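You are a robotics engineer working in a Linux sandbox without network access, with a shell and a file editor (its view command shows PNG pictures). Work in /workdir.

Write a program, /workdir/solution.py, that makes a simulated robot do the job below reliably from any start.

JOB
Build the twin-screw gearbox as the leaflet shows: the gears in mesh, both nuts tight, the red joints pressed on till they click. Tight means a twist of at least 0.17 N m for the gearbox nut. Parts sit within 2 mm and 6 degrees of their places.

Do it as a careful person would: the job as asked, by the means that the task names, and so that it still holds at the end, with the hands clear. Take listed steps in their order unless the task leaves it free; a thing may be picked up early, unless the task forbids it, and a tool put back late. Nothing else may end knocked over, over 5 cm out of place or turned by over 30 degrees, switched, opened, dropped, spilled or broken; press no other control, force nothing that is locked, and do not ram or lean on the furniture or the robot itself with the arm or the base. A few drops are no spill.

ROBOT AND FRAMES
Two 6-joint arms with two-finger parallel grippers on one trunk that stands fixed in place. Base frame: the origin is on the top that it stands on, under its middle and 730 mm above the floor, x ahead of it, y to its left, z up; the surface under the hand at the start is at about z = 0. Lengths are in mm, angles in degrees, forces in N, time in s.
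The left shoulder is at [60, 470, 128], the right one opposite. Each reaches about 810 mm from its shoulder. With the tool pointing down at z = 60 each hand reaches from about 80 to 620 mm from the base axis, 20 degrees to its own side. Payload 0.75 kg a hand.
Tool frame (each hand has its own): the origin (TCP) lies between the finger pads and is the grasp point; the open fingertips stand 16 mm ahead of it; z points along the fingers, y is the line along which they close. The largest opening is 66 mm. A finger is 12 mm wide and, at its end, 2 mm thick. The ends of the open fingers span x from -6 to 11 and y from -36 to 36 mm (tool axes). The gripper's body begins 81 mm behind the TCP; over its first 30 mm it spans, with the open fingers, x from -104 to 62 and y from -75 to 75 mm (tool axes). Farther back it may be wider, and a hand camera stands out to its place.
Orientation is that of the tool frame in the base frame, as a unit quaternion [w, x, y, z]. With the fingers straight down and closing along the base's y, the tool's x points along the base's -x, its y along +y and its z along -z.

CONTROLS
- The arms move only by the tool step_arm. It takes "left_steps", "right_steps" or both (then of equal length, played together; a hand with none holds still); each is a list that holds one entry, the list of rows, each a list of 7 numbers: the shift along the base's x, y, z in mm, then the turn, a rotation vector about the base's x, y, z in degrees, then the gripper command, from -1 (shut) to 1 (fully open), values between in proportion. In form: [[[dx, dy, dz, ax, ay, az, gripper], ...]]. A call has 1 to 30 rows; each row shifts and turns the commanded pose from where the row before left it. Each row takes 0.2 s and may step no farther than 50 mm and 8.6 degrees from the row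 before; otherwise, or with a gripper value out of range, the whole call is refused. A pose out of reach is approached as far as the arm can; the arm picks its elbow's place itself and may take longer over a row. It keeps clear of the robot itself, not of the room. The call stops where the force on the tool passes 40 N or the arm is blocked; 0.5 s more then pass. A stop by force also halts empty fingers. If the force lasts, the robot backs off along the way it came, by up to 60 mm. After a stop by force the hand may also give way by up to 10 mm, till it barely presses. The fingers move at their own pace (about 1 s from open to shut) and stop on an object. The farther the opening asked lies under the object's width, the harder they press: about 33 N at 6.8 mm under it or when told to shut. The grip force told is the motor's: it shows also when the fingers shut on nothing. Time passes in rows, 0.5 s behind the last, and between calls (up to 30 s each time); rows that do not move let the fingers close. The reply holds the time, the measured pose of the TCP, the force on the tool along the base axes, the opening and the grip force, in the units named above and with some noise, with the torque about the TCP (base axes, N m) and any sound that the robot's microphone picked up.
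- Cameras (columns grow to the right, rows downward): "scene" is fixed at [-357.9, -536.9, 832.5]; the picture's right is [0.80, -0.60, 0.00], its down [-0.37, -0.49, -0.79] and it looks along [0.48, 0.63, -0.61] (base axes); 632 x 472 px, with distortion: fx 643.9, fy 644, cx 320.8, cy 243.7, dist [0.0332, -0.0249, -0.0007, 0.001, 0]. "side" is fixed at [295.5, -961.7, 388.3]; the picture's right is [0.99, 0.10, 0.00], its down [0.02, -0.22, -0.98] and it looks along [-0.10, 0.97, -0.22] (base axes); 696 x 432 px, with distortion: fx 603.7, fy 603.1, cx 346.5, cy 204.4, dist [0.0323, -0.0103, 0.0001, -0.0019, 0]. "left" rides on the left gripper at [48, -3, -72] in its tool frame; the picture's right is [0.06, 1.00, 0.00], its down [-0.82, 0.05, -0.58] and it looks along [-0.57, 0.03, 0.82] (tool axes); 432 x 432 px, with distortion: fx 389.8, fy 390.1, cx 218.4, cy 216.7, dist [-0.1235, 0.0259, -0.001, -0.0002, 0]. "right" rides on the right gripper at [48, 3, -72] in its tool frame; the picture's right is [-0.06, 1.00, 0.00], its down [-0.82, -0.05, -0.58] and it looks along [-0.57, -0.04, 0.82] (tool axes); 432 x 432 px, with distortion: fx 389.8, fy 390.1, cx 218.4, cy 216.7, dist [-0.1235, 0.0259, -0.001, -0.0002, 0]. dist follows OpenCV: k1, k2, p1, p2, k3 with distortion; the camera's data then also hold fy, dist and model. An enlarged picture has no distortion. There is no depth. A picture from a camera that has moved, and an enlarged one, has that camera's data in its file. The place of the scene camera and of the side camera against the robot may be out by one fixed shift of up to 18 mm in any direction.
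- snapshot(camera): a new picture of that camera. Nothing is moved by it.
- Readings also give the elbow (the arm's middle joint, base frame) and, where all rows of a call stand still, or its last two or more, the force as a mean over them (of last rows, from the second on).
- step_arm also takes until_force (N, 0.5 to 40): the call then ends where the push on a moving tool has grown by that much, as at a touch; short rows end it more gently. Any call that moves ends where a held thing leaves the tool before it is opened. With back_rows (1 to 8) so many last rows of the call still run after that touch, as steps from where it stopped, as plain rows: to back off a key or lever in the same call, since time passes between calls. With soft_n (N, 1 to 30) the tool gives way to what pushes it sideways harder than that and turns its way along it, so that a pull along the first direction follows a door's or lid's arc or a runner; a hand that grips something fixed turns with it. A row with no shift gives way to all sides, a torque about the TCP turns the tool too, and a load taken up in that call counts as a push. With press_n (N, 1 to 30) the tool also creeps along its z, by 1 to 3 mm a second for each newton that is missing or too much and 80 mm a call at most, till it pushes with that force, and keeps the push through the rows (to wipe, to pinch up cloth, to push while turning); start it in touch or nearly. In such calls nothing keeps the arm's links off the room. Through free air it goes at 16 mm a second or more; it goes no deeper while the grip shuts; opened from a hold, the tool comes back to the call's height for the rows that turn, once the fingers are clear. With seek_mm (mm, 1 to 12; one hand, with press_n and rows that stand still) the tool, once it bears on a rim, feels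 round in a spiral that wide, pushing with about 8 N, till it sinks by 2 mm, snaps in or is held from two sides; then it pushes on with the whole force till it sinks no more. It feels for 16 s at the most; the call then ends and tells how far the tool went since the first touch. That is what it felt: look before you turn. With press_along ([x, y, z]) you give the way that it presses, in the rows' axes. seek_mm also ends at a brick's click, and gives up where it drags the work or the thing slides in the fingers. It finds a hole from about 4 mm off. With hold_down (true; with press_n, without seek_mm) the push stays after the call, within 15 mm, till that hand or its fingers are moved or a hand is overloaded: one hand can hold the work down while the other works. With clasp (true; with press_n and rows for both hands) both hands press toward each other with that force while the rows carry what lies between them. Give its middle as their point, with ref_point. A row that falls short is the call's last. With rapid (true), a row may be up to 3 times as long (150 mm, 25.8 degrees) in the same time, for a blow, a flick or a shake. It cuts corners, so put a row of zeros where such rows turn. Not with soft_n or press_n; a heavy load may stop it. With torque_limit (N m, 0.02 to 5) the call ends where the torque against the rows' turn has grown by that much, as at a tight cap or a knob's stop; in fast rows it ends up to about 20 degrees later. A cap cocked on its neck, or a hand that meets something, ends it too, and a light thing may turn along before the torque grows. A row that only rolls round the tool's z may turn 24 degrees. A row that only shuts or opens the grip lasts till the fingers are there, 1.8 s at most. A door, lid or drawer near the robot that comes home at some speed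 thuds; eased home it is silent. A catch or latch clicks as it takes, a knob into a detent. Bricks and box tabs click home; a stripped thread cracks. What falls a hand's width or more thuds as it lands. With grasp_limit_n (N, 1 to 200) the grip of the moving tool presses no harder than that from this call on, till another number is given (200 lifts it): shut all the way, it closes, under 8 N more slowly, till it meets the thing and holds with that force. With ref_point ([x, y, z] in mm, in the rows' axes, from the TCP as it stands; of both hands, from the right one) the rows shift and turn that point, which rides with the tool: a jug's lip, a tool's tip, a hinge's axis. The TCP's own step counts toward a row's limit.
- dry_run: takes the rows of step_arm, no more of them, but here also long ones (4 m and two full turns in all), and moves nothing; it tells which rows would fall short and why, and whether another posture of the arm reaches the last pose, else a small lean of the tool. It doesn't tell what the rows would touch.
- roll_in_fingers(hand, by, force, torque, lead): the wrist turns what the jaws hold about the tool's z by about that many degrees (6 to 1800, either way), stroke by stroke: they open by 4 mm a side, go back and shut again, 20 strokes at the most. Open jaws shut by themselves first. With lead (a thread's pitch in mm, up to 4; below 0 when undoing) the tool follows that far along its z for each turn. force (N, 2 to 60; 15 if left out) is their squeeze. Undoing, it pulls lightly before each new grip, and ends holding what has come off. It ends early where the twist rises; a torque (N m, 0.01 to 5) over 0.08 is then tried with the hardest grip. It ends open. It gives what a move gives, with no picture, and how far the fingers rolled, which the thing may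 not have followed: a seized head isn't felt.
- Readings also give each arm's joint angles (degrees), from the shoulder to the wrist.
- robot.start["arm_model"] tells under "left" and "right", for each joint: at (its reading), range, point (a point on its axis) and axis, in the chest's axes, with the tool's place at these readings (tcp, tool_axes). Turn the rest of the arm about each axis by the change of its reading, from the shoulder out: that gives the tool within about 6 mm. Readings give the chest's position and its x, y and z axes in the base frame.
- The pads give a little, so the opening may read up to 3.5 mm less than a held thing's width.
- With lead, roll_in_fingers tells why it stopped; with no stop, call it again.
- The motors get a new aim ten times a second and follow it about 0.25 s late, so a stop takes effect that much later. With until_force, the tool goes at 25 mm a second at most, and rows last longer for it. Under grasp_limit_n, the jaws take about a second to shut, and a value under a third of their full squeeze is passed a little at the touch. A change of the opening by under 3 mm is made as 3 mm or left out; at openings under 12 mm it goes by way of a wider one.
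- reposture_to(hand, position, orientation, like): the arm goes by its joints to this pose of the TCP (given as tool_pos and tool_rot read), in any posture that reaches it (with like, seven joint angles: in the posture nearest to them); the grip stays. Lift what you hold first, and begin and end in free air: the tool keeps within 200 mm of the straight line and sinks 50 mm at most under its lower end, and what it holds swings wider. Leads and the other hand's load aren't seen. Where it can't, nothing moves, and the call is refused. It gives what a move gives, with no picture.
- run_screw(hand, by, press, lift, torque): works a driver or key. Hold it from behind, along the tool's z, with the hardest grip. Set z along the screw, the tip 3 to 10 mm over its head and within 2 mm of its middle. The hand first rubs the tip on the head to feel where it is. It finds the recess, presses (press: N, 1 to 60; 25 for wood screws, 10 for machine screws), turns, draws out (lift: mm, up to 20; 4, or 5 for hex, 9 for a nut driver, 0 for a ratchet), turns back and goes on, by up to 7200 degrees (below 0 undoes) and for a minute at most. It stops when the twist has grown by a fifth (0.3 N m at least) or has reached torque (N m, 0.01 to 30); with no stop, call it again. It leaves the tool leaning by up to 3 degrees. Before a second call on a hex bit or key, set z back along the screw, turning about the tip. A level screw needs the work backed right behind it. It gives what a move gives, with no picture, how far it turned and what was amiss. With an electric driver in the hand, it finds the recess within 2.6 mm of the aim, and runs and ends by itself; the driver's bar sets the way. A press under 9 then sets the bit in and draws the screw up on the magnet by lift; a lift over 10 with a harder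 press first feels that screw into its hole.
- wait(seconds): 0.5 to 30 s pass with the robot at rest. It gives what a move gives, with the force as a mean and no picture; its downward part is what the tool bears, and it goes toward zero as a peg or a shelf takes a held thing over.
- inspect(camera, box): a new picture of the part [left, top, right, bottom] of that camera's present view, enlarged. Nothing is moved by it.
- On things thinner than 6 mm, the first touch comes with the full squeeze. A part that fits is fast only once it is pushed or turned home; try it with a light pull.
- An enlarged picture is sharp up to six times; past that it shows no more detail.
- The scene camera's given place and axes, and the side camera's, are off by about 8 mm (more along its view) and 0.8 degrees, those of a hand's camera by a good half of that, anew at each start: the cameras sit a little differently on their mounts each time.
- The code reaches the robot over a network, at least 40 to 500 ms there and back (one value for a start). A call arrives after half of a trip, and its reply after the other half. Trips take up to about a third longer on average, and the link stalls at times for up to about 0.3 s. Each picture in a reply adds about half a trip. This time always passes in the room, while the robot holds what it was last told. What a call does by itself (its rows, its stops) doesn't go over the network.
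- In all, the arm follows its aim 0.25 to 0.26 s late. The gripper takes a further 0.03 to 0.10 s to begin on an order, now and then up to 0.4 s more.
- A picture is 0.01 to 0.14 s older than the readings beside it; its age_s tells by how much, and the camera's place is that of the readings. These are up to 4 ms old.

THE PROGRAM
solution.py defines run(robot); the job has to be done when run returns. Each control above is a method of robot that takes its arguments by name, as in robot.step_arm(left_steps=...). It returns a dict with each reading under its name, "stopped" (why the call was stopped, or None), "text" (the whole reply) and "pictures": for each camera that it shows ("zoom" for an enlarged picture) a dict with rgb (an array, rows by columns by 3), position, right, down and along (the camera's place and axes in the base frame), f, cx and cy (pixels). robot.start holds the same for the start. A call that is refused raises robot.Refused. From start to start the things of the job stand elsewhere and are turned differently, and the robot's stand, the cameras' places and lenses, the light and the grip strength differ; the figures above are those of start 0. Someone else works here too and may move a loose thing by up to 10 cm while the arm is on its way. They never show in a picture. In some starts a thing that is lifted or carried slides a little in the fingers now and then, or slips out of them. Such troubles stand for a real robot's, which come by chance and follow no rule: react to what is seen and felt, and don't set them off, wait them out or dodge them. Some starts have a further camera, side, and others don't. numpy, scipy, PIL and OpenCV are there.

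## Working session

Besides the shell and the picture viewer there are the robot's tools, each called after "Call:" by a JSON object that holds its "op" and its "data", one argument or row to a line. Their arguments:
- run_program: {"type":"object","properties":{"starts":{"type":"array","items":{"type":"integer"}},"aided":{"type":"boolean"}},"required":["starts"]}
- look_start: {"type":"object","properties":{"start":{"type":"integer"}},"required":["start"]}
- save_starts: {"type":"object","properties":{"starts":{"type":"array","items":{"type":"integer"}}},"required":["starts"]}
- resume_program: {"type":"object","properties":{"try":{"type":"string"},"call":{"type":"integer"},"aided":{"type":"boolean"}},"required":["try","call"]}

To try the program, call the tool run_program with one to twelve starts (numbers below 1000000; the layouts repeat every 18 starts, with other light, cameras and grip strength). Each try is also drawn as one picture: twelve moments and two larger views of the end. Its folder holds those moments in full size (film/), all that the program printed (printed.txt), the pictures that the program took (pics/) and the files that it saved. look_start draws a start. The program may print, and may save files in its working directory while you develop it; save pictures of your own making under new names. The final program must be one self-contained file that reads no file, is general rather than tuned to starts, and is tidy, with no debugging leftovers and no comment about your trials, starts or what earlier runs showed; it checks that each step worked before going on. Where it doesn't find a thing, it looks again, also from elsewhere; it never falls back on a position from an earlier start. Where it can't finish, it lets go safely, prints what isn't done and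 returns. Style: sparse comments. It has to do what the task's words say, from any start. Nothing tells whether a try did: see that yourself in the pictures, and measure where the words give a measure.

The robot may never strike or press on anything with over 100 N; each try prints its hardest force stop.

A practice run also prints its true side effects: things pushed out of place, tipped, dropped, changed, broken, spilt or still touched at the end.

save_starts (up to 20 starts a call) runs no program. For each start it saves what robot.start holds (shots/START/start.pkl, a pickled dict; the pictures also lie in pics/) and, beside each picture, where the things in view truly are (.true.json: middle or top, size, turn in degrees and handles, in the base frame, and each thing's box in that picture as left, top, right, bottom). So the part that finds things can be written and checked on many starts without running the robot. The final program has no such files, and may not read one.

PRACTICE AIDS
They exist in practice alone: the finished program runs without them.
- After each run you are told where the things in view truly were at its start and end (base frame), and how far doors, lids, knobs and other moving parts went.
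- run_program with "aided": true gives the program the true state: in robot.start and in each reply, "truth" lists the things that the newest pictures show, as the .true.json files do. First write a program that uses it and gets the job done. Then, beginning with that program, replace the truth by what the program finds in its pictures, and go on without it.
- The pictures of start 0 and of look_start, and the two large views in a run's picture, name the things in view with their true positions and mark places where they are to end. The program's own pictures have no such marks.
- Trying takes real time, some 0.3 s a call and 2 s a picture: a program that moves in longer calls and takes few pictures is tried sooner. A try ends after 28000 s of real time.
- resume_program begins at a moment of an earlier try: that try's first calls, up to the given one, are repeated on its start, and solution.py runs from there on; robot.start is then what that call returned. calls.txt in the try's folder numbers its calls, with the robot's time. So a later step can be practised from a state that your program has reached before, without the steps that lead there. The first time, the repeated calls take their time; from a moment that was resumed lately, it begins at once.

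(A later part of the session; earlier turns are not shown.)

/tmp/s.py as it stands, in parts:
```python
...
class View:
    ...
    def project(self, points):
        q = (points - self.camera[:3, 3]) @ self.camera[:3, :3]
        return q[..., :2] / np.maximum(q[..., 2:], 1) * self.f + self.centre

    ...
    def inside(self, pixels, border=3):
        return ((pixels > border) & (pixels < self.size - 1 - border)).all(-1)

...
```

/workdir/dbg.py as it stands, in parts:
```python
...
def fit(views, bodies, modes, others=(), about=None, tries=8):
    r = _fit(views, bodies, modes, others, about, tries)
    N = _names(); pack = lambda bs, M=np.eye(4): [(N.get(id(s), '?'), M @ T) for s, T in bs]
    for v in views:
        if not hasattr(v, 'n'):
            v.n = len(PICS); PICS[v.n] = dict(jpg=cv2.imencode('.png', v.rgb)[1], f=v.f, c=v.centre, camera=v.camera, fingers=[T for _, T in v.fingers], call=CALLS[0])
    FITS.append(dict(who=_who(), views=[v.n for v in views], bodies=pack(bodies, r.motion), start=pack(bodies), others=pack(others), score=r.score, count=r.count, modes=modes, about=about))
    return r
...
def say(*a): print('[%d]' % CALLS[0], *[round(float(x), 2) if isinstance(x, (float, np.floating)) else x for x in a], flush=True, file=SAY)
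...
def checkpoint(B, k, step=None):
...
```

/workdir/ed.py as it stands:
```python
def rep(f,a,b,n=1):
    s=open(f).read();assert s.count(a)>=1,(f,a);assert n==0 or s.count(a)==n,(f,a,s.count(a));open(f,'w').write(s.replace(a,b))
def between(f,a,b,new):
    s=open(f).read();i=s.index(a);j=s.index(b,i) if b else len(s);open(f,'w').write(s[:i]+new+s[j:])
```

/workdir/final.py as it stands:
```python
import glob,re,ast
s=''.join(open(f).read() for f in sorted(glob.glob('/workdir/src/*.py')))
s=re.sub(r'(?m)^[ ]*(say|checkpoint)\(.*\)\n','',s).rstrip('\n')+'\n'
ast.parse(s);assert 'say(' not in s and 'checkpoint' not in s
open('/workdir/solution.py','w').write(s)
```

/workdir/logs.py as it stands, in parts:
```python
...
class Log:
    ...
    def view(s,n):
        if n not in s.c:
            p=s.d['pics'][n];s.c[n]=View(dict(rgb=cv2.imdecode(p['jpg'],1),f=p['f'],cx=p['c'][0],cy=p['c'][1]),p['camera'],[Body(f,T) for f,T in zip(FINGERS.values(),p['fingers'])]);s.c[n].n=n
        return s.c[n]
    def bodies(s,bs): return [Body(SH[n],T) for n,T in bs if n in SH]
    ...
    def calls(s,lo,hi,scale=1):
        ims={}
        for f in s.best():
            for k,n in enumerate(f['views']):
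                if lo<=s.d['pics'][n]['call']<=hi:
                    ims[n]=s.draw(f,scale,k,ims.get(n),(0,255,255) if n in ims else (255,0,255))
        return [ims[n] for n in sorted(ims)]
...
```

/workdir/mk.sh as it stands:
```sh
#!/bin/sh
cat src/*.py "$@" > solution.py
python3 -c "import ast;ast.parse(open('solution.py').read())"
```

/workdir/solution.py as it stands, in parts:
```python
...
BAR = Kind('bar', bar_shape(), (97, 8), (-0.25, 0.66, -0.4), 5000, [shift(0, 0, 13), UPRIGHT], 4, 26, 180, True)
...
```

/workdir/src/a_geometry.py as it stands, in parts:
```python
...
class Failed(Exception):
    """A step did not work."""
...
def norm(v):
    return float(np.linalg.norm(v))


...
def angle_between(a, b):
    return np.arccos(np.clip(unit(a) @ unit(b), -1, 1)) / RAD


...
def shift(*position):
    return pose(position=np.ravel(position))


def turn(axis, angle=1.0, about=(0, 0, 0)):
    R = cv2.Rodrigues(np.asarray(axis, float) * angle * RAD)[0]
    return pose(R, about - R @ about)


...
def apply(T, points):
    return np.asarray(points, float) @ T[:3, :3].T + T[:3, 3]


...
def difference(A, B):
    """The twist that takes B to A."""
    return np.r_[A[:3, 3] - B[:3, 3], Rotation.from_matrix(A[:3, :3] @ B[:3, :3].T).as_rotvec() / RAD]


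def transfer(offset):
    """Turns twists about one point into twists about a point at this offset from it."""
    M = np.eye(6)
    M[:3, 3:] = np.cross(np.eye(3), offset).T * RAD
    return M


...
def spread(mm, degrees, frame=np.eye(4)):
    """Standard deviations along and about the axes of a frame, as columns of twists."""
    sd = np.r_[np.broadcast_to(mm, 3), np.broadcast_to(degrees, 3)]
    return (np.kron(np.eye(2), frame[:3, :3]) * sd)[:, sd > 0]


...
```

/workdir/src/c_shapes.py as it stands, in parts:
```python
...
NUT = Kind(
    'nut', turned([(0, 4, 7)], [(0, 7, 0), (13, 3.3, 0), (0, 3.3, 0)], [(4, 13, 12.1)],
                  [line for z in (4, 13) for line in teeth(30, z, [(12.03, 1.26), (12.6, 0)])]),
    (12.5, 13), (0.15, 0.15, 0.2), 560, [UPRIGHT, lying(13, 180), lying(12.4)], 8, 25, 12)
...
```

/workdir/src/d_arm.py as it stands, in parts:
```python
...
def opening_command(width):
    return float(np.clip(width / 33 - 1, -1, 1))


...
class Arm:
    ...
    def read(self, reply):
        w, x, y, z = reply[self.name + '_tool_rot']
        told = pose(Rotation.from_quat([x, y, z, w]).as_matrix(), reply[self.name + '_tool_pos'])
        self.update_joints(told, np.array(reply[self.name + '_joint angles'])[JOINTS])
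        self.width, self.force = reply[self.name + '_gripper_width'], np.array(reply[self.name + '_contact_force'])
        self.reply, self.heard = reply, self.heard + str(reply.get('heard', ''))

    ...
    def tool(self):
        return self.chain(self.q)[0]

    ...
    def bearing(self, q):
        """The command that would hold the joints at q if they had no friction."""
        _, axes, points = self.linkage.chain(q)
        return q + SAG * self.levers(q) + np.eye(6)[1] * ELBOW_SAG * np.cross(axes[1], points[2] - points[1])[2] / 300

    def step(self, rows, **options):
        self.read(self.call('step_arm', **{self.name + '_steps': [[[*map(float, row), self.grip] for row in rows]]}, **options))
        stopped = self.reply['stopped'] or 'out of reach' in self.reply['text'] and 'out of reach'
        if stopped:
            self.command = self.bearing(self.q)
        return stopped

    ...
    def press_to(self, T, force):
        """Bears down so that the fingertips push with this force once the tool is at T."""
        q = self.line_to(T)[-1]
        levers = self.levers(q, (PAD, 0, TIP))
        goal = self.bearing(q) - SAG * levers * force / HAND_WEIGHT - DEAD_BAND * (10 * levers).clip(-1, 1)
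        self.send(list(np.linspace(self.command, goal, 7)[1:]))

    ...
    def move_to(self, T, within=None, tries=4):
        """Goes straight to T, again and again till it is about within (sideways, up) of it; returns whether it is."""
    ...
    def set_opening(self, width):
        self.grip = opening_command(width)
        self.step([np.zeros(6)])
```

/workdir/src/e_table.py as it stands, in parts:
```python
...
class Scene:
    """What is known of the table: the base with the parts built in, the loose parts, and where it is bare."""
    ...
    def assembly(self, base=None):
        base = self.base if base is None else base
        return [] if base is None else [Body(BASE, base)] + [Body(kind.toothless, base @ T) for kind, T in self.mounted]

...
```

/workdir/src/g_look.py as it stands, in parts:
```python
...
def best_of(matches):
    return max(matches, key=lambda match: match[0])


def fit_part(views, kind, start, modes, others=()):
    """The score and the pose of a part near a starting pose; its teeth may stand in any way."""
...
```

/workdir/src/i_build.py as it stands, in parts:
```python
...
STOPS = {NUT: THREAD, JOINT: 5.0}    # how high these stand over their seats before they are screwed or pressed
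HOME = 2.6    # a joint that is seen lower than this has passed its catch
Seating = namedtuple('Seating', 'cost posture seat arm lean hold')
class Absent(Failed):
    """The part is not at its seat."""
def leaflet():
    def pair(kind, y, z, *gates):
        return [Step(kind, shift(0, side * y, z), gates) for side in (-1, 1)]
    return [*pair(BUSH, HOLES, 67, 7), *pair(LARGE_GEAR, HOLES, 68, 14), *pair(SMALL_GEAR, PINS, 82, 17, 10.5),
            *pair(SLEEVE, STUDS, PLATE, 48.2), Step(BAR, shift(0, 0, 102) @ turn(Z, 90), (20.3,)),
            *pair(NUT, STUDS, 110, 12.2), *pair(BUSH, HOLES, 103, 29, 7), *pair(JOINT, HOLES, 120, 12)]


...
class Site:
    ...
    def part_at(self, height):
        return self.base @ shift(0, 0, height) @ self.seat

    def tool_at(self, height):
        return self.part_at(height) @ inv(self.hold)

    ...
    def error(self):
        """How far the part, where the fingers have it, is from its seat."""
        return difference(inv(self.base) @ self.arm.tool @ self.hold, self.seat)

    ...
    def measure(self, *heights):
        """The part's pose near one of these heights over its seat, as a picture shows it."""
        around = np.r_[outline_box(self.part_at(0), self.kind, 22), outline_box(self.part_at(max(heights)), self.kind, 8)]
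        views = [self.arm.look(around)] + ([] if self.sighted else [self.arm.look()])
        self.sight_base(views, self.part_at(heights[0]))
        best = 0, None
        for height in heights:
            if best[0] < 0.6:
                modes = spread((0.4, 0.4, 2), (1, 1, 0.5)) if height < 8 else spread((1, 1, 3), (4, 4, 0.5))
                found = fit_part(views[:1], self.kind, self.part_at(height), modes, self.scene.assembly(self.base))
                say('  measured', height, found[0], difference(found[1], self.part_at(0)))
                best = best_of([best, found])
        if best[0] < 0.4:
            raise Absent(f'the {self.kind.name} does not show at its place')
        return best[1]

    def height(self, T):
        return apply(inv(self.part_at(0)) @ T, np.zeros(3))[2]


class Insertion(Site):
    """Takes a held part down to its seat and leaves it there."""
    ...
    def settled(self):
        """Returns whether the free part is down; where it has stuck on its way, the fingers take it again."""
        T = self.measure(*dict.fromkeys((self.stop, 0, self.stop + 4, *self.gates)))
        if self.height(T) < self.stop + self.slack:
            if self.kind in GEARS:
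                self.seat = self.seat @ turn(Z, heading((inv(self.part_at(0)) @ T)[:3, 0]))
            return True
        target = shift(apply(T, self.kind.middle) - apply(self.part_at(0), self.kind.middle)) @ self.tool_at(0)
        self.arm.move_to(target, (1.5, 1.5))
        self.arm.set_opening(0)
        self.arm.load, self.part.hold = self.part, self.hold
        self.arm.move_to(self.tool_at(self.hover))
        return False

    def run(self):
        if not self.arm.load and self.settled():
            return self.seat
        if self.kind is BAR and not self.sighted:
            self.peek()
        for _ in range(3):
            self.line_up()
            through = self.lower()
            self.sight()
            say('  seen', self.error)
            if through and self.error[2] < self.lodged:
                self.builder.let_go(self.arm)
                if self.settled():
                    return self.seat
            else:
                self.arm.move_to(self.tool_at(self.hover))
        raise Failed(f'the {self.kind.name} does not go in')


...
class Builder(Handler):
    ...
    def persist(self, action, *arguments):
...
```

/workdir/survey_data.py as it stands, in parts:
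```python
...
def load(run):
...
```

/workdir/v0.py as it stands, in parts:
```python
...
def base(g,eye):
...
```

View /tmp/m.png

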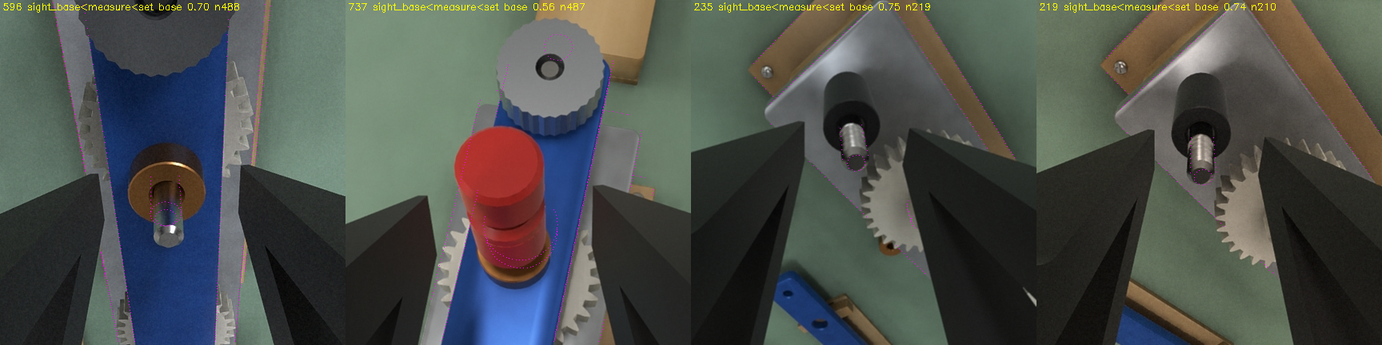

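```bash
cd /workdir && python3 - <<'E'
from ed import *
f='src/i_build.py'
rep(f,"""        if best[0] < 0.4:
            raise Absent(""","""        for gate, axis in itertools.product(self.gates if best[0] < 0.4 else (), (X, Y, -X, -Y)):
            start = self.part_at(gate - 3) @ turn(axis, 1.5 * COCKED)
            modes = transfer(start[:3, :3] @ self.kind.middle) @ spread((1, 1, 3), (8, 8, 0.5))
            score, T = fit_part(views[:1], self.kind, start, modes, self.scene.assembly(self.base))
            say('  cocked?', gate, score, difference(T, self.part_at(0)))
            best = best_of([best, (score - 0.15, T)])
        if best[0] < 0.4:
            raise Absent(""")
rep(f,'''"""The part's pose near one of these heights over its seat, as a picture shows it."""''','''"""The part's pose as a picture shows it: near one of these heights over its seat, or cocked at a gate."""''')
rep(f,"""HOME = 2.6 ""","""COCKED = 12    # a part that leans by more degrees than this does not slide down
HOME = 2.6 """)
rep(f,"if self.height(T) < self.stop + self.slack:","if self.height(T) < self.stop + self.slack and angle_between(T[:3, 2], Z) < COCKED:")
rep(f,"if through and self.error[2] < self.lodged:","if through and self.error[2] < self.lodged and norm(self.error[3:5]) < COCKED:")
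rep(f,"""            else:
                self.arm.move_to(self.tool_at(self.hover))
        raise Failed(f'the {self.kind.name} does not go in')""","""            else:
                self.arm.move_to(shift(difference(self.part_at(self.hover), self.arm.tool @ self.hold)[:3]) @ self.arm.tool)
        raise Failed(f'the {self.kind.name} does not go in')""")
E
python3 - <<'E'
import glob,re
pics=sorted(int(p.split('/')[-1][:3]) for p in glob.glob('/workdir/runs/034_start79/pics/*_zoom.png'))
ins=[int(l.split()[0]) for l in open('/workdir/runs/034_start79/calls.txt') if 'inspect' in l]
print(len(pics),len(ins)); m=dict(zip(pics,ins)); print({k:m[k] for k in (364,366,367,369,375,379,383,384,387)})
E
ls shots | tr '\n' ' '; head -3 runs/034_start79/calls.txt
```

```text
170 170
{364: 319, 366: 321, 367: 322, 369: 324, 375: 329, 379: 333, 383: 337, 384: 338, 387: 341}
0 1 10 11 12 13 14 15 16 17 2 3 4 5 6 7 8 9 1 1.7 s step_arm
2 6.1 s step_arm
3 6.4 s inspect
```

Call:
{"op": "save_starts", "data": {
  "starts": [79]
}}

```text
shots/79: start.pkl, pics/000_scene.true.json, pics/000_right.true.json, pics/000_left.true.json, pics/000_side.true.json
```

```bash
cd /workdir && cat > /tmp/mk79.py <<'E'
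import pickle,base64,zlib,numpy as np
s=pickle.load(open('/workdir/shots/79/start.pkl','rb'))
s={k:v for k,v in s.items() if k!='truth'}
s['pictures']={k:{**v,'rgb':np.zeros_like(v['rgb'])} for k,v in s['pictures'].items() if k in('left','right')}
blob=base64.b64encode(zlib.compress(pickle.dumps(s))).decode()
open('/workdir/exp10.py','w').write('''

START='%s'
def find_base(view):
    guess=shift(340,60,0); sc=Scene(); sc.mounted=[(s.kind,s.seat) for s in leaflet()[:9]]
    seen=fit([view],sc.assembly(guess),spread((22,22,18),(3,3,7)),about=apply(guess,(0,0,45)),tries=24)
    return (seen,guess) if seen.score>.45 else None
def experiment(robot):
    now=robot.start; robot.start=pickle.loads(zlib.decompress(base64.b64decode(START)))
    B=Builder(robot); B.scene.mounted=[(s.kind,s.seat) for s in leaflet()[:9]]
    B.right.grip=opening_command(35)
    r=B.right.step([[0,0,15,0,0,0]]*10+[[0]*6]*3)
    for a in B.arms: a.read(B.right.reply); a.command=a.bearing(a.q)
    B.right.set_opening(66)
    B.persist(B.survey)
    B.visited=True; checkpoint(B,9)
    B.persist(B.build,leaflet()[9])
'''%blob)
E
python3 /tmp/mk79.py && ./mk.sh exp10.py dbg.py && python3 -c "import solution"
```

```text
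(no output)
```

Call:
{"op": "resume_program", "data": {
  "try": "034_start79",
  "call": 336
}}

```text
start 79: the program ran to its end; ended at 1102 s after 174 calls; force stops 0; side effects: none; picture: runs/036_start79/film.png
truly, at the start (base frame, mm): bronze bush middle [450.0, -72.0, 8.0], turned -165.0 degrees; bronze bush middle [400.0, 243.0, 8.0], turned 70.0 degrees; bronze bush middle [248.0, 56.0, 8.0], turned -107.0 degrees; bronze bush middle [201.0, 31.0, 8.0], turned 89.0 degrees; large gear middle [489.0, 213.0, 32.0], turned 76.0 degrees; small gear middle [337.0, 412.0, 6.0], turned 179.0 degrees; spacer sleeve middle [506.0, 330.0, 14.0], turned 155.0 degrees; large gear middle [408.0, 303.0, 32.0], turned 71.0 degrees; small gear middle [258.0, 157.0, 6.0], turned 105.0 degrees; spacer sleeve middle [429.0, 368.0, 14.0], turned 155.0 degrees; bearing bar middle [465.0, 54.0, 17.0], turned -91.0 degrees; gearbox nut middle [138.0, 53.0, 7.0], turned 83.0 degrees; drive joint middle [225.0, 230.0, 8.0], turned 126.0 degrees; gearbox nut middle [405.0, 36.0, 7.0], turned 117.0 degrees; drive joint middle [486.0, -134.0, 8.0], turned 65.0 degrees; pump nut middle [320.0, -345.0, 96.0], turned -90.0 degrees
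truly, at the end (base frame, mm): bronze bush middle [450.0, -72.0, 8.0], turned -165.0 degrees; bronze bush middle [340.0, 18.0, 75.0], turned 56.0 degrees; bronze bush middle [340.0, 102.0, 75.0], turned -168.0 degrees; bronze bush middle [201.0, 31.0, 8.0], turned 89.0 degrees; large gear middle [339.0, 18.0, 100.0], turned -90.0 degrees; small gear middle [340.0, 71.0, 88.0], turned 39.0 degrees; spacer sleeve middle [340.0, -24.0, 88.0], turned -130.0 degrees; large gear middle [340.0, 101.0, 100.0], turned 7.0 degrees; small gear middle [340.0, 50.0, 88.0], turned -27.0 degrees; spacer sleeve middle [340.0, 144.0, 88.0], turned 20.0 degrees; bearing bar middle [340.0, 61.0, 106.0], turned -90.0 degrees; gearbox nut middle [138.0, 53.0, 7.0], turned 83.0 degrees; drive joint middle [225.0, 230.0, 8.0], turned 126.0 degrees; gearbox nut middle [340.0, -24.0, 116.0], turned 45.0 degrees; drive joint middle [486.0, -134.0, 8.0], turned 65.0 degrees; bar rest middle [465.0, 74.0, 7.0], turned -91.0 degrees
Trying again: the nut slid in the fingers.
calls 174 clock 1102.0 cpu 15
```

```bash
cd /workdir; grep -v "rolled\|step_arm stopped" runs/036_start79/say.txt | sed -n '/cocked/,$p' | cut -c1-140 | head -42; grep cinch runs/036_start79/say.txt | cut -c1-100
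```

```text
[53]   cocked? 12.2 0.79 [ -0.23  -1.28   8.34 -26.16   2.91  -7.29]
[53]   cocked? 12.2 0.79 [ -0.22  -1.29   8.35 -25.72   5.61   4.49]
[53]   cocked? 12.2 0.18 [ 0.87 -0.41  9.98 -0.82 -4.35  3.82]
[53]   cocked? 12.2 0.2 [ 0.25  1.02 10.22  4.47 -2.77  5.22]
[57]   hold [ 4.12  0.26 -1.38 -2.65 26.25 -4.26]
[57]   base 0.65 335 [-0.09 -0.1  -0.16 -0.06  0.03 -0.  ]
[57] FAILED the nut slid in the fingers
[59]  insert 5.92 [ 47.16  34.48  57.18  27.21  89.07 -96.63]
[62]   hold [-0.02 -0.03  0.12  0.03  0.07  0.02]
[62]   base 0.54 478 [-0.04 -0.04  0.06 -0.23 -0.17  0.06]
[64]   hold [-0.   -0.    0.01  0.02  0.    0.  ]
[64]   base 0.43 273 [-0.45  0.13 -0.37  0.02 -0.03 -0.01]
[67]   line [ 0.64  0.14  3.55  0.22 -0.03  0.23]
[68]   gate 12.2 [ 1.12 -1.2   9.32 -0.02 -0.3   0.14] [6.3 7.  0.7]
[69]   more 12.2 [ 1.27 -1.74  6.41 -0.26 -0.44 -0.16] [-5.4 -5.1  1.2]
[70]   hold [ 0.01 -0.    0.12  0.04 -0.36  0.1 ]
[70]   base 0.51 234 [-1.19  1.56  0.02  0.01  0.07 -0.03]
[70]   seen [ 0.48 -0.35  6.51  0.06 -0.27 -0.21]
[74]   base 0.48 261 [-0.33  0.22  0.21  0.   -0.09  0.  ]
[74]   measured 6.1 0.88 [ 0.33 -0.18  6.41  0.08 -0.09 -0.42]
[77]   base 0.7 527 [ 0.    0.75  0.64 -0.45 -0.04  0.03]
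[77]   measured 6.1 0.86 [-0.32 -0.66  5.22  0.23 -0.39 -0.47]
[82]   grip [ 1.64 -1.14  2.05  0.31  0.1  -0.39] 23.1 27.9
[83]   preload [ 1.94 -0.86  8.11  0.47 -0.44 -0.16] [ 3.7  7.4 14.3]
[92]   grip [ 0.82 -1.54  0.38  0.21  0.43 -0.23] 23.0 28.2
[102]   grip [ 0.75 -1.79 -1.86 -0.69  0.29 -0.18] 23.2 27.4
[111]   grip [ 1.11 -1.69  0.14 -0.1  -0.13  0.03] 23.1 28.5
[120]   grip [ 1.16 -1.63 -1.41 -0.02  0.01 -0.17] 23.5 27.8
[131]   grip [ 1.66 -1.47 -2.72 -0.28 -0.31 -0.16] 23.5 28.7
[140]   grip [ 1.24 -1.69 -0.82 -0.23  0.31 -0.23] 23.1 28.0
[151]   grip [ 1.61 -1.42 -0.44 -0.06  0.12 -0.45] 23.0 28.0
[161]   grip [ 0.32 -2.13 -1.43 -0.66  0.17 -0.21] 23.1 28.4
[162]   cinch 0.27 True 20.68 -0.07 [ 0.15 -1.97 -1.49] [1.1 2.1 1.8] 23.4
[169]   grip [ 2.42 -0.65 -0.08 -0.   -0.47 -0.2 ] 23.2 28.1
[170]   cinch 0.27 True 23.77 -0.08 [ 0.95 -1.78  0.2 ] [-0.7 -0.5 -0.2] 23.3
[174]   base 0.6 270 [-0.27 -0.27 -0.72  0.1   0.06  0.03]
[174]   measured 0 0.86 [-0.21 -0.6   0.12  0.43 -0.43  2.26]
[162]   cinch 0.27 True 20.68 -0.07 [ 0.15 -1.97 -1.49] [1.1 2.1 1.8] 23.4
[170]   cinch 0.27 True 23.77 -0.08 [ 0.95 -1.78  0.2 ] [-0.7 -0.5 -0.2] 23.3
```

```bash
cd /workdir && python3 - <<'E'
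s=open('exp10.py').read()
s=s.replace("""    B.persist(B.build,leaflet()[9])
""","""    B.persist(B.mount,leaflet()[9]); B.scene.mounted.append((NUT,leaflet()[9].seat)); B.visited=False; B.clue=None
    lower=Insertion.lower; n=[0]
    def bad(self):
        n[0]+=1
        if n[0]>2: return lower(self)
        off=shift(self.arm.tool[:3,0]*(3.5 if n[0]==1 else -3.5))
        self.arm.move_to(off@self.tool_at(15),(.7,2))
        self.arm.press_to(off@self.tool_at(7),6); say('  bad',self.error,self.arm.force)
        self.arm.press_to(off@self.tool_at(5),12); say('  bad',self.error,self.arm.force)
        return True
    Insertion.lower=bad
    B.persist(B.mount,leaflet()[10])
""")
open('exp11.py','w').write(s)
E
./mk.sh exp11.py dbg.py && python3 -c "import solution"
cat > /tmp/t_fp.py <<'E'
import sys; sys.path.insert(0,'/workdir')
from logs import *
steps=leaflet()
out={}
for run in ('030_start40','030_start44','030_start47','032_start62'):
    L=Log(run); seen=set()
    for f in L.fits:
        if not f['who'].startswith('sight_base<measure') or f['score']<.55: continue
        k=len(f['bodies'])-1
        if k in seen: continue
        seen.add(k); base=f['bodies'][0][1]; v=L.view(f['views'][0]); asm=L.bodies(f['bodies'])+L.bodies(f['others'])
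        for st in steps[k+1:k+5]:
            P=base@st.seat
            if not v.inside(v.project(apply(P,st.kind.middle)),40) or norm(st.seat[:3,3]-steps[k].seat[:3,3])<1 : continue
            best=0
            for gate,axis in itertools.product(st.gates,(X,Y,-X,-Y)):
                start=base@shift(0,0,gate-3)@st.seat@turn(axis,18)
                modes=transfer(start[:3,:3]@st.kind.middle)@spread((1,1,3),(8,8,.5))
                best=max(best,fit_part([v],st.kind,start,modes,asm)[0])
            out.setdefault(st.kind.name,[]).append(round(best,2))
for k,v in out.items(): print(k,sorted(v)[::-1])
E
timeout 500 python3 /tmp/t_fp.py
```

```text
large gear [0.14, 0.14, 0.14, 0.14, 0.14, 0.13, 0.13, 0.12]
small gear [0.23, 0.23, 0.22, 0.21, 0.21, 0.21, 0.2, 0.2, 0.19, 0.19, 0.18, 0.18, 0.17, 0.15, 0.12, 0.12, 0]
bar [0.61, 0.54, 0.54, 0.52, 0.44, 0.38, 0.24]
nut [0.44, 0.32, 0.21, 0.17, 0.17, 0.16, 0.14, 0.13]
joint [0.18, 0.17, 0.15, 0.15, 0.15, 0.15, 0.14, 0.13, 0.1]
bush [0.31, 0.26, 0.19]
```

Call:
{"op": "resume_program", "data": {
  "try": "034_start79",
  "call": 336
}}

```text
start 79: the program ran to its end; ended at 890 s after 120 calls; force stops 0; side effects: none; picture: runs/037_start79/film.png
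truly, at the start (base frame, mm): bronze bush middle [450.0, -72.0, 8.0], turned -165.0 degrees; bronze bush middle [400.0, 243.0, 8.0], turned 70.0 degrees; bronze bush middle [248.0, 56.0, 8.0], turned -107.0 degrees; bronze bush middle [201.0, 31.0, 8.0], turned 89.0 degrees; large gear middle [489.0, 213.0, 32.0], turned 76.0 degrees; small gear middle [337.0, 412.0, 6.0], turned 179.0 degrees; spacer sleeve middle [506.0, 330.0, 14.0], turned 155.0 degrees; large gear middle [408.0, 303.0, 32.0], turned 71.0 degrees; small gear middle [258.0, 157.0, 6.0], turned 105.0 degrees; spacer sleeve middle [429.0, 368.0, 14.0], turned 155.0 degrees; bearing bar middle [465.0, 54.0, 17.0], turned -91.0 degrees; gearbox nut middle [138.0, 53.0, 7.0], turned 83.0 degrees; drive joint middle [225.0, 230.0, 8.0], turned 126.0 degrees; gearbox nut middle [405.0, 36.0, 7.0], turned 117.0 degrees; drive joint middle [486.0, -134.0, 8.0], turned 65.0 degrees; pump nut middle [320.0, -345.0, 96.0], turned -90.0 degrees
truly, at the end (base frame, mm): bronze bush middle [450.0, -72.0, 8.0], turned -165.0 degrees; bronze bush middle [201.0, 31.0, 8.0], turned 89.0 degrees; large gear middle [339.0, 18.0, 100.0], turned -90.0 degrees; spacer sleeve middle [340.0, -24.0, 88.0], turned -130.0 degrees; large gear middle [340.0, 101.0, 100.0], turned 7.0 degrees; small gear middle [340.0, 50.0, 88.0], turned -27.0 degrees; spacer sleeve middle [340.0, 144.0, 88.0], turned 20.0 degrees; bearing bar middle [340.0, 61.0, 106.0], turned -90.0 degrees; gearbox nut middle [340.0, 144.0, 122.0], turned 11.0 degrees; drive joint middle [225.0, 230.0, 8.0], turned 126.0 degrees; gearbox nut middle [340.0, -24.0, 122.0], turned -22.0 degrees; drive joint middle [486.0, -134.0, 8.0], turned 65.0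 degrees; bar rest middle [465.0, 74.0, 7.0], turned -91.0 degrees; gear holder middle [340.0, 285.0, 10.0], turned -90.0 degrees; pump nut middle [320.0, -345.0, 96.0], turned -90.0 degrees; clamp bar middle [320.0, -300.0, 86.0], turned -90.0 degrees
Trying again: the nut slid in the fingers.
Trying again: the nut slid in the fingers.
calls 120 clock 889.4 cpu 14
```

```bash
cd /workdir; grep -v "rolled" runs/037_start79/say.txt | sed -n '/\] nut \[/,$p' | cut -c1-130 | head -60
```

```text
[83] nut [137.7   48.95   0.  ] [ 0. -0.  1.] left direct 0.01 0.0 lean 0.0 [80.09 21.05 97.79 -3.74 62.33 33.39]
[85]  pick 0.78 [-0.15 -0.5   0.05  0.03 -0.19  0.  ]
[88]  at [-0.85 -0.58 -0.33 -0.05  0.02 -0.18]
[91]  hold [-0.48  0.13 -1.49 -0.21  0.43  0.08] 23.5
[91]  insert 0.09 [ 50.08  15.29  84.09  -3.34  81.65 -43.44]
[94]   hold [ 0.06 -0.   -0.08 -0.03  0.   -0.02]
[94]   base 0.61 855 [ 0.05 -0.19  1.05  0.32 -0.15  0.08]
[96]   hold [ 0.01 -0.02 -0.02  0.09  0.02  0.07]
[96]   base 0.64 387 [-0.16  0.21  0.47 -0.03 -0.01  0.03]
[98]   line [-0.47 -0.46  0.67  0.34  0.    0.37]
[100]   bad [ 0.69  3.85 11.31 -0.42 -0.15 -0.2 ] [ 0.4 -0.2 14. ]
[101]   bad [ 1.03  5.27  4.85 -0.    0.09  0.09] [ 1.1 -1.  11.2]
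[102]   hold [ -4.15  -0.03  -3.99  -1.88 -34.5    7.65]
[102]   base 0.61 238 [ 0.06 -0.08 -0.74 -0.18 -0.1  -0.05]
[102]   seen [  0.45   1.37   9.78 -34.32   1.73  -7.26]
[104]   hold [-0.11 -0.   -0.14 -0.16 -1.06  0.25]
[104]   base 0.61 355 [ 0.09 -0.02 -0.1  -0.05  0.13 -0.04]
[104] FAILED the nut slid in the fingers
[106]  insert 7.23 [ 62.74  30.28  68.29 -31.26 104.99 -47.87]
[109]   hold [-0.08  0.02 -0.17 -0.11 -0.67 -0.01]
[109]   base 0.75 248 [-0.26  0.34 -0.26 -0.02  0.01 -0.  ]
[111]   hold [ 0.03 -0.03  0.    0.05  0.13  0.03]
[111]   base 0.76 67 [ 0.08 -0.    0.12 -0.   -0.03  0.  ]
[112]   line [ 0.61 -0.17  2.54  0.09  0.    0.14]
[114]   bad [ 0.06 -0.64  6.28  0.37 -0.31 -0.28] [-0.1  0.8 10.2]
[115]   bad [ 0.09 -0.6   5.97  0.43 -0.48  0.01] [ 2.2 -4.3 19.3]
[116]   hold [ 0.02 -0.02 -0.6  -0.23 -2.27  0.64]
[116]   base 0.8 58 [-0.06  0.26 -0.19  0.01 -0.    0.02]
[116]   seen [ 0.15 -1.17  6.94 -1.54  0.51 -0.68]
[120]   base 0.88 222 [-0.15 -0.91  0.5  -0.03 -0.08  0.02]
[120]   measured 6.1 0.89 [ 0.2   0.05  6.05  0.15  0.25 -0.8 ]
```

```bash
cd /workdir && cat > /tmp/t_fp2.py <<'E'
import sys; sys.path.insert(0,'/workdir')
from logs import *
steps=leaflet()
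out={}
for run in sys.argv[1:]:
    L=Log(run); seen=set()
    for f in L.fits:
        if not f['who'].startswith(('sight_base<measure','sight_base<glance')) or f['score']<.55: continue
        glance='glance' in f['who']
        k=len(f['bodies'])-1
        if (k,glance) in seen or glance and k!=8: continue
        seen.add((k,glance)); base=f['bodies'][0][1]; v=L.view(f['views'][0]); asm=L.bodies(f['bodies'])+L.bodies(f['others'])
        for st in steps[k+1-glance:k+4-2*glance]:
            P=base@st.seat
            if not v.inside(v.project(apply(P,st.kind.middle)),20) or (not glance and norm(st.seat[:2,3]-steps[k].seat[:2,3])<1): continue
            best=(0,0)
            stop=STOPS.get(st.kind,0)
            for h in dict.fromkeys((stop,0,stop+4,*st.gates)):
                modes = spread((0.4, 0.4, 2), (1, 1, 0.5)) if h < 8 else spread((1, 1, 3), (4, 4, 0.5))
                s,T=fit_part([v],st.kind,base@shift(0,0,h)@st.seat,modes,asm)
                best=max(best,(round(s,2),round(float(difference(T,P)[2]))))
            out.setdefault(st.kind.name,[]).append(best)
for k,v in out.items(): print(k,sorted(v)[::-1][:9],len(v))
E
(timeout 550 python3 /tmp/t_fp2.py 030_start40 030_start44 030_start47 032_start62 030_start41 > /tmp/a.txt &  timeout 550 python3 /tmp/t_fp2.py 030_start42 030_start43 030_start45 030_start46 030_start48 > /tmp/b.txt; wait); cat /tmp/a.txt /tmp/b.txt
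```

```text
small gear [(0.24, 5), (0.23, 5), (0.21, 1), (0.2, 14), (0.2, 9), (0.19, 7), (0.18, 20), (0.17, 21), (0.17, 20)] 21
bar [(0.59, 18), (0.56, 23), (0.51, 22), (0.34, -3), (0.34, -8), (0.3, -6), (0.27, -5), (0.24, -2)] 8
joint [(0.14, 1)] 1
nut [(0.2, 13), (0.18, 4)] 2
bush [(0.24, 3), (0.21, 27), (0.21, 2), (0.17, 0), (0.16, 8), (0.13, 3), (0.12, 3)] 7
small gear [(0.22, 6), (0.22, 5), (0.21, 11), (0.19, 6), (0.19, 6), (0.18, 22), (0.18, 5), (0.17, 21), (0.16, 22)] 24
bar [(0.62, 24), (0.53, 21), (0.5, 22), (0.34, -8), (0.31, -8), (0.25, -7), (0.22, 16)] 7
nut [(0.2, 2), (0.19, 5), (0.17, 16), (0.17, 3), (0.15, 5), (0.15, -2), (0.06, -2)] 7
bush [(0.31, -3), (0.29, -4), (0.29, -4), (0.27, -5), (0.25, 1), (0.22, 2), (0.19, 26), (0.19, 26), (0.18, -4)] 12
joint [(0.06, 0)] 1
sleeve [(0.0, 48)] 1
```

```bash
cd /workdir && python3 - <<'E'
from ed import *
f='src/i_build.py'
rep(f,"""        best = 0, None
        for height in heights:
            if best[0] < 0.6:
""","""        best, least = (0, None), 0.66 if self.kind is BAR else 0.4    # the plate's edges may pass for the bar's
        for height in heights:
            if best[0] < max(least, 0.6):
""")
rep(f,"self.gates if best[0] < 0.4 else ()","self.gates if best[0] < least else ()")
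rep(f,"""        if best[0] < 0.4:
            raise Absent(""","""        if best[0] < least:
            raise Absent(""")
E
python3 final.py && python3 -c "import solution" && diff old/final_033.py solution.py; python3 lint.py | grep -v "unused local" | head
```

```text
1586a1587
> COCKED = 12    # a part that leans by more degrees than this does not slide down
1652c1653
<         """The part's pose near one of these heights over its seat, as a picture shows it."""
---
>         """The part's pose as a picture shows it: near one of these heights over its seat, or cocked at a gate."""
1656c1657
<         best = 0, None
---
>         best, least = (0, None), 0.66 if self.kind is BAR else 0.4    # the plate's edges may pass for the bar's
1658c1659
<             if best[0] < 0.6:
---
>             if best[0] < max(least, 0.6):
1662c1663,1668
<         if best[0] < 0.4:
---
>         for gate, axis in itertools.product(self.gates if best[0] < least else (), (X, Y, -X, -Y)):
>             start = self.part_at(gate - 3) @ turn(axis, 1.5 * COCKED)
>             modes = transfer(start[:3, :3] @ self.kind.middle) @ spread((1, 1, 3), (8, 8, 0.5))
>             score, T = fit_part(views[:1], self.kind, start, modes, self.scene.assembly(self.base))
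>             best = best_of([best, (score - 0.15, T)])
>         if best[0] < least:
1744c1750
<         if self.height(T) < self.stop + self.slack:
---
>         if self.height(T) < self.stop + self.slack and angle_between(T[:3, 2], Z) < COCKED:
1764c1770
<             if through and self.error[2] < self.lodged:
---
>             if through and self.error[2] < self.lodged and norm(self.error[3:5]) < COCKED:
1769c1775
<                 self.arm.move_to(self.tool_at(self.hover))
---
>                 self.arm.move_to(shift(difference(self.part_at(self.hover), self.arm.tool @ self.hold)[:3]) @ self.arm.tool)
unused globals ['finger_shape', 'run']
unused attrs []
unknown attrs ['cost', 'lean', 'posture']
```

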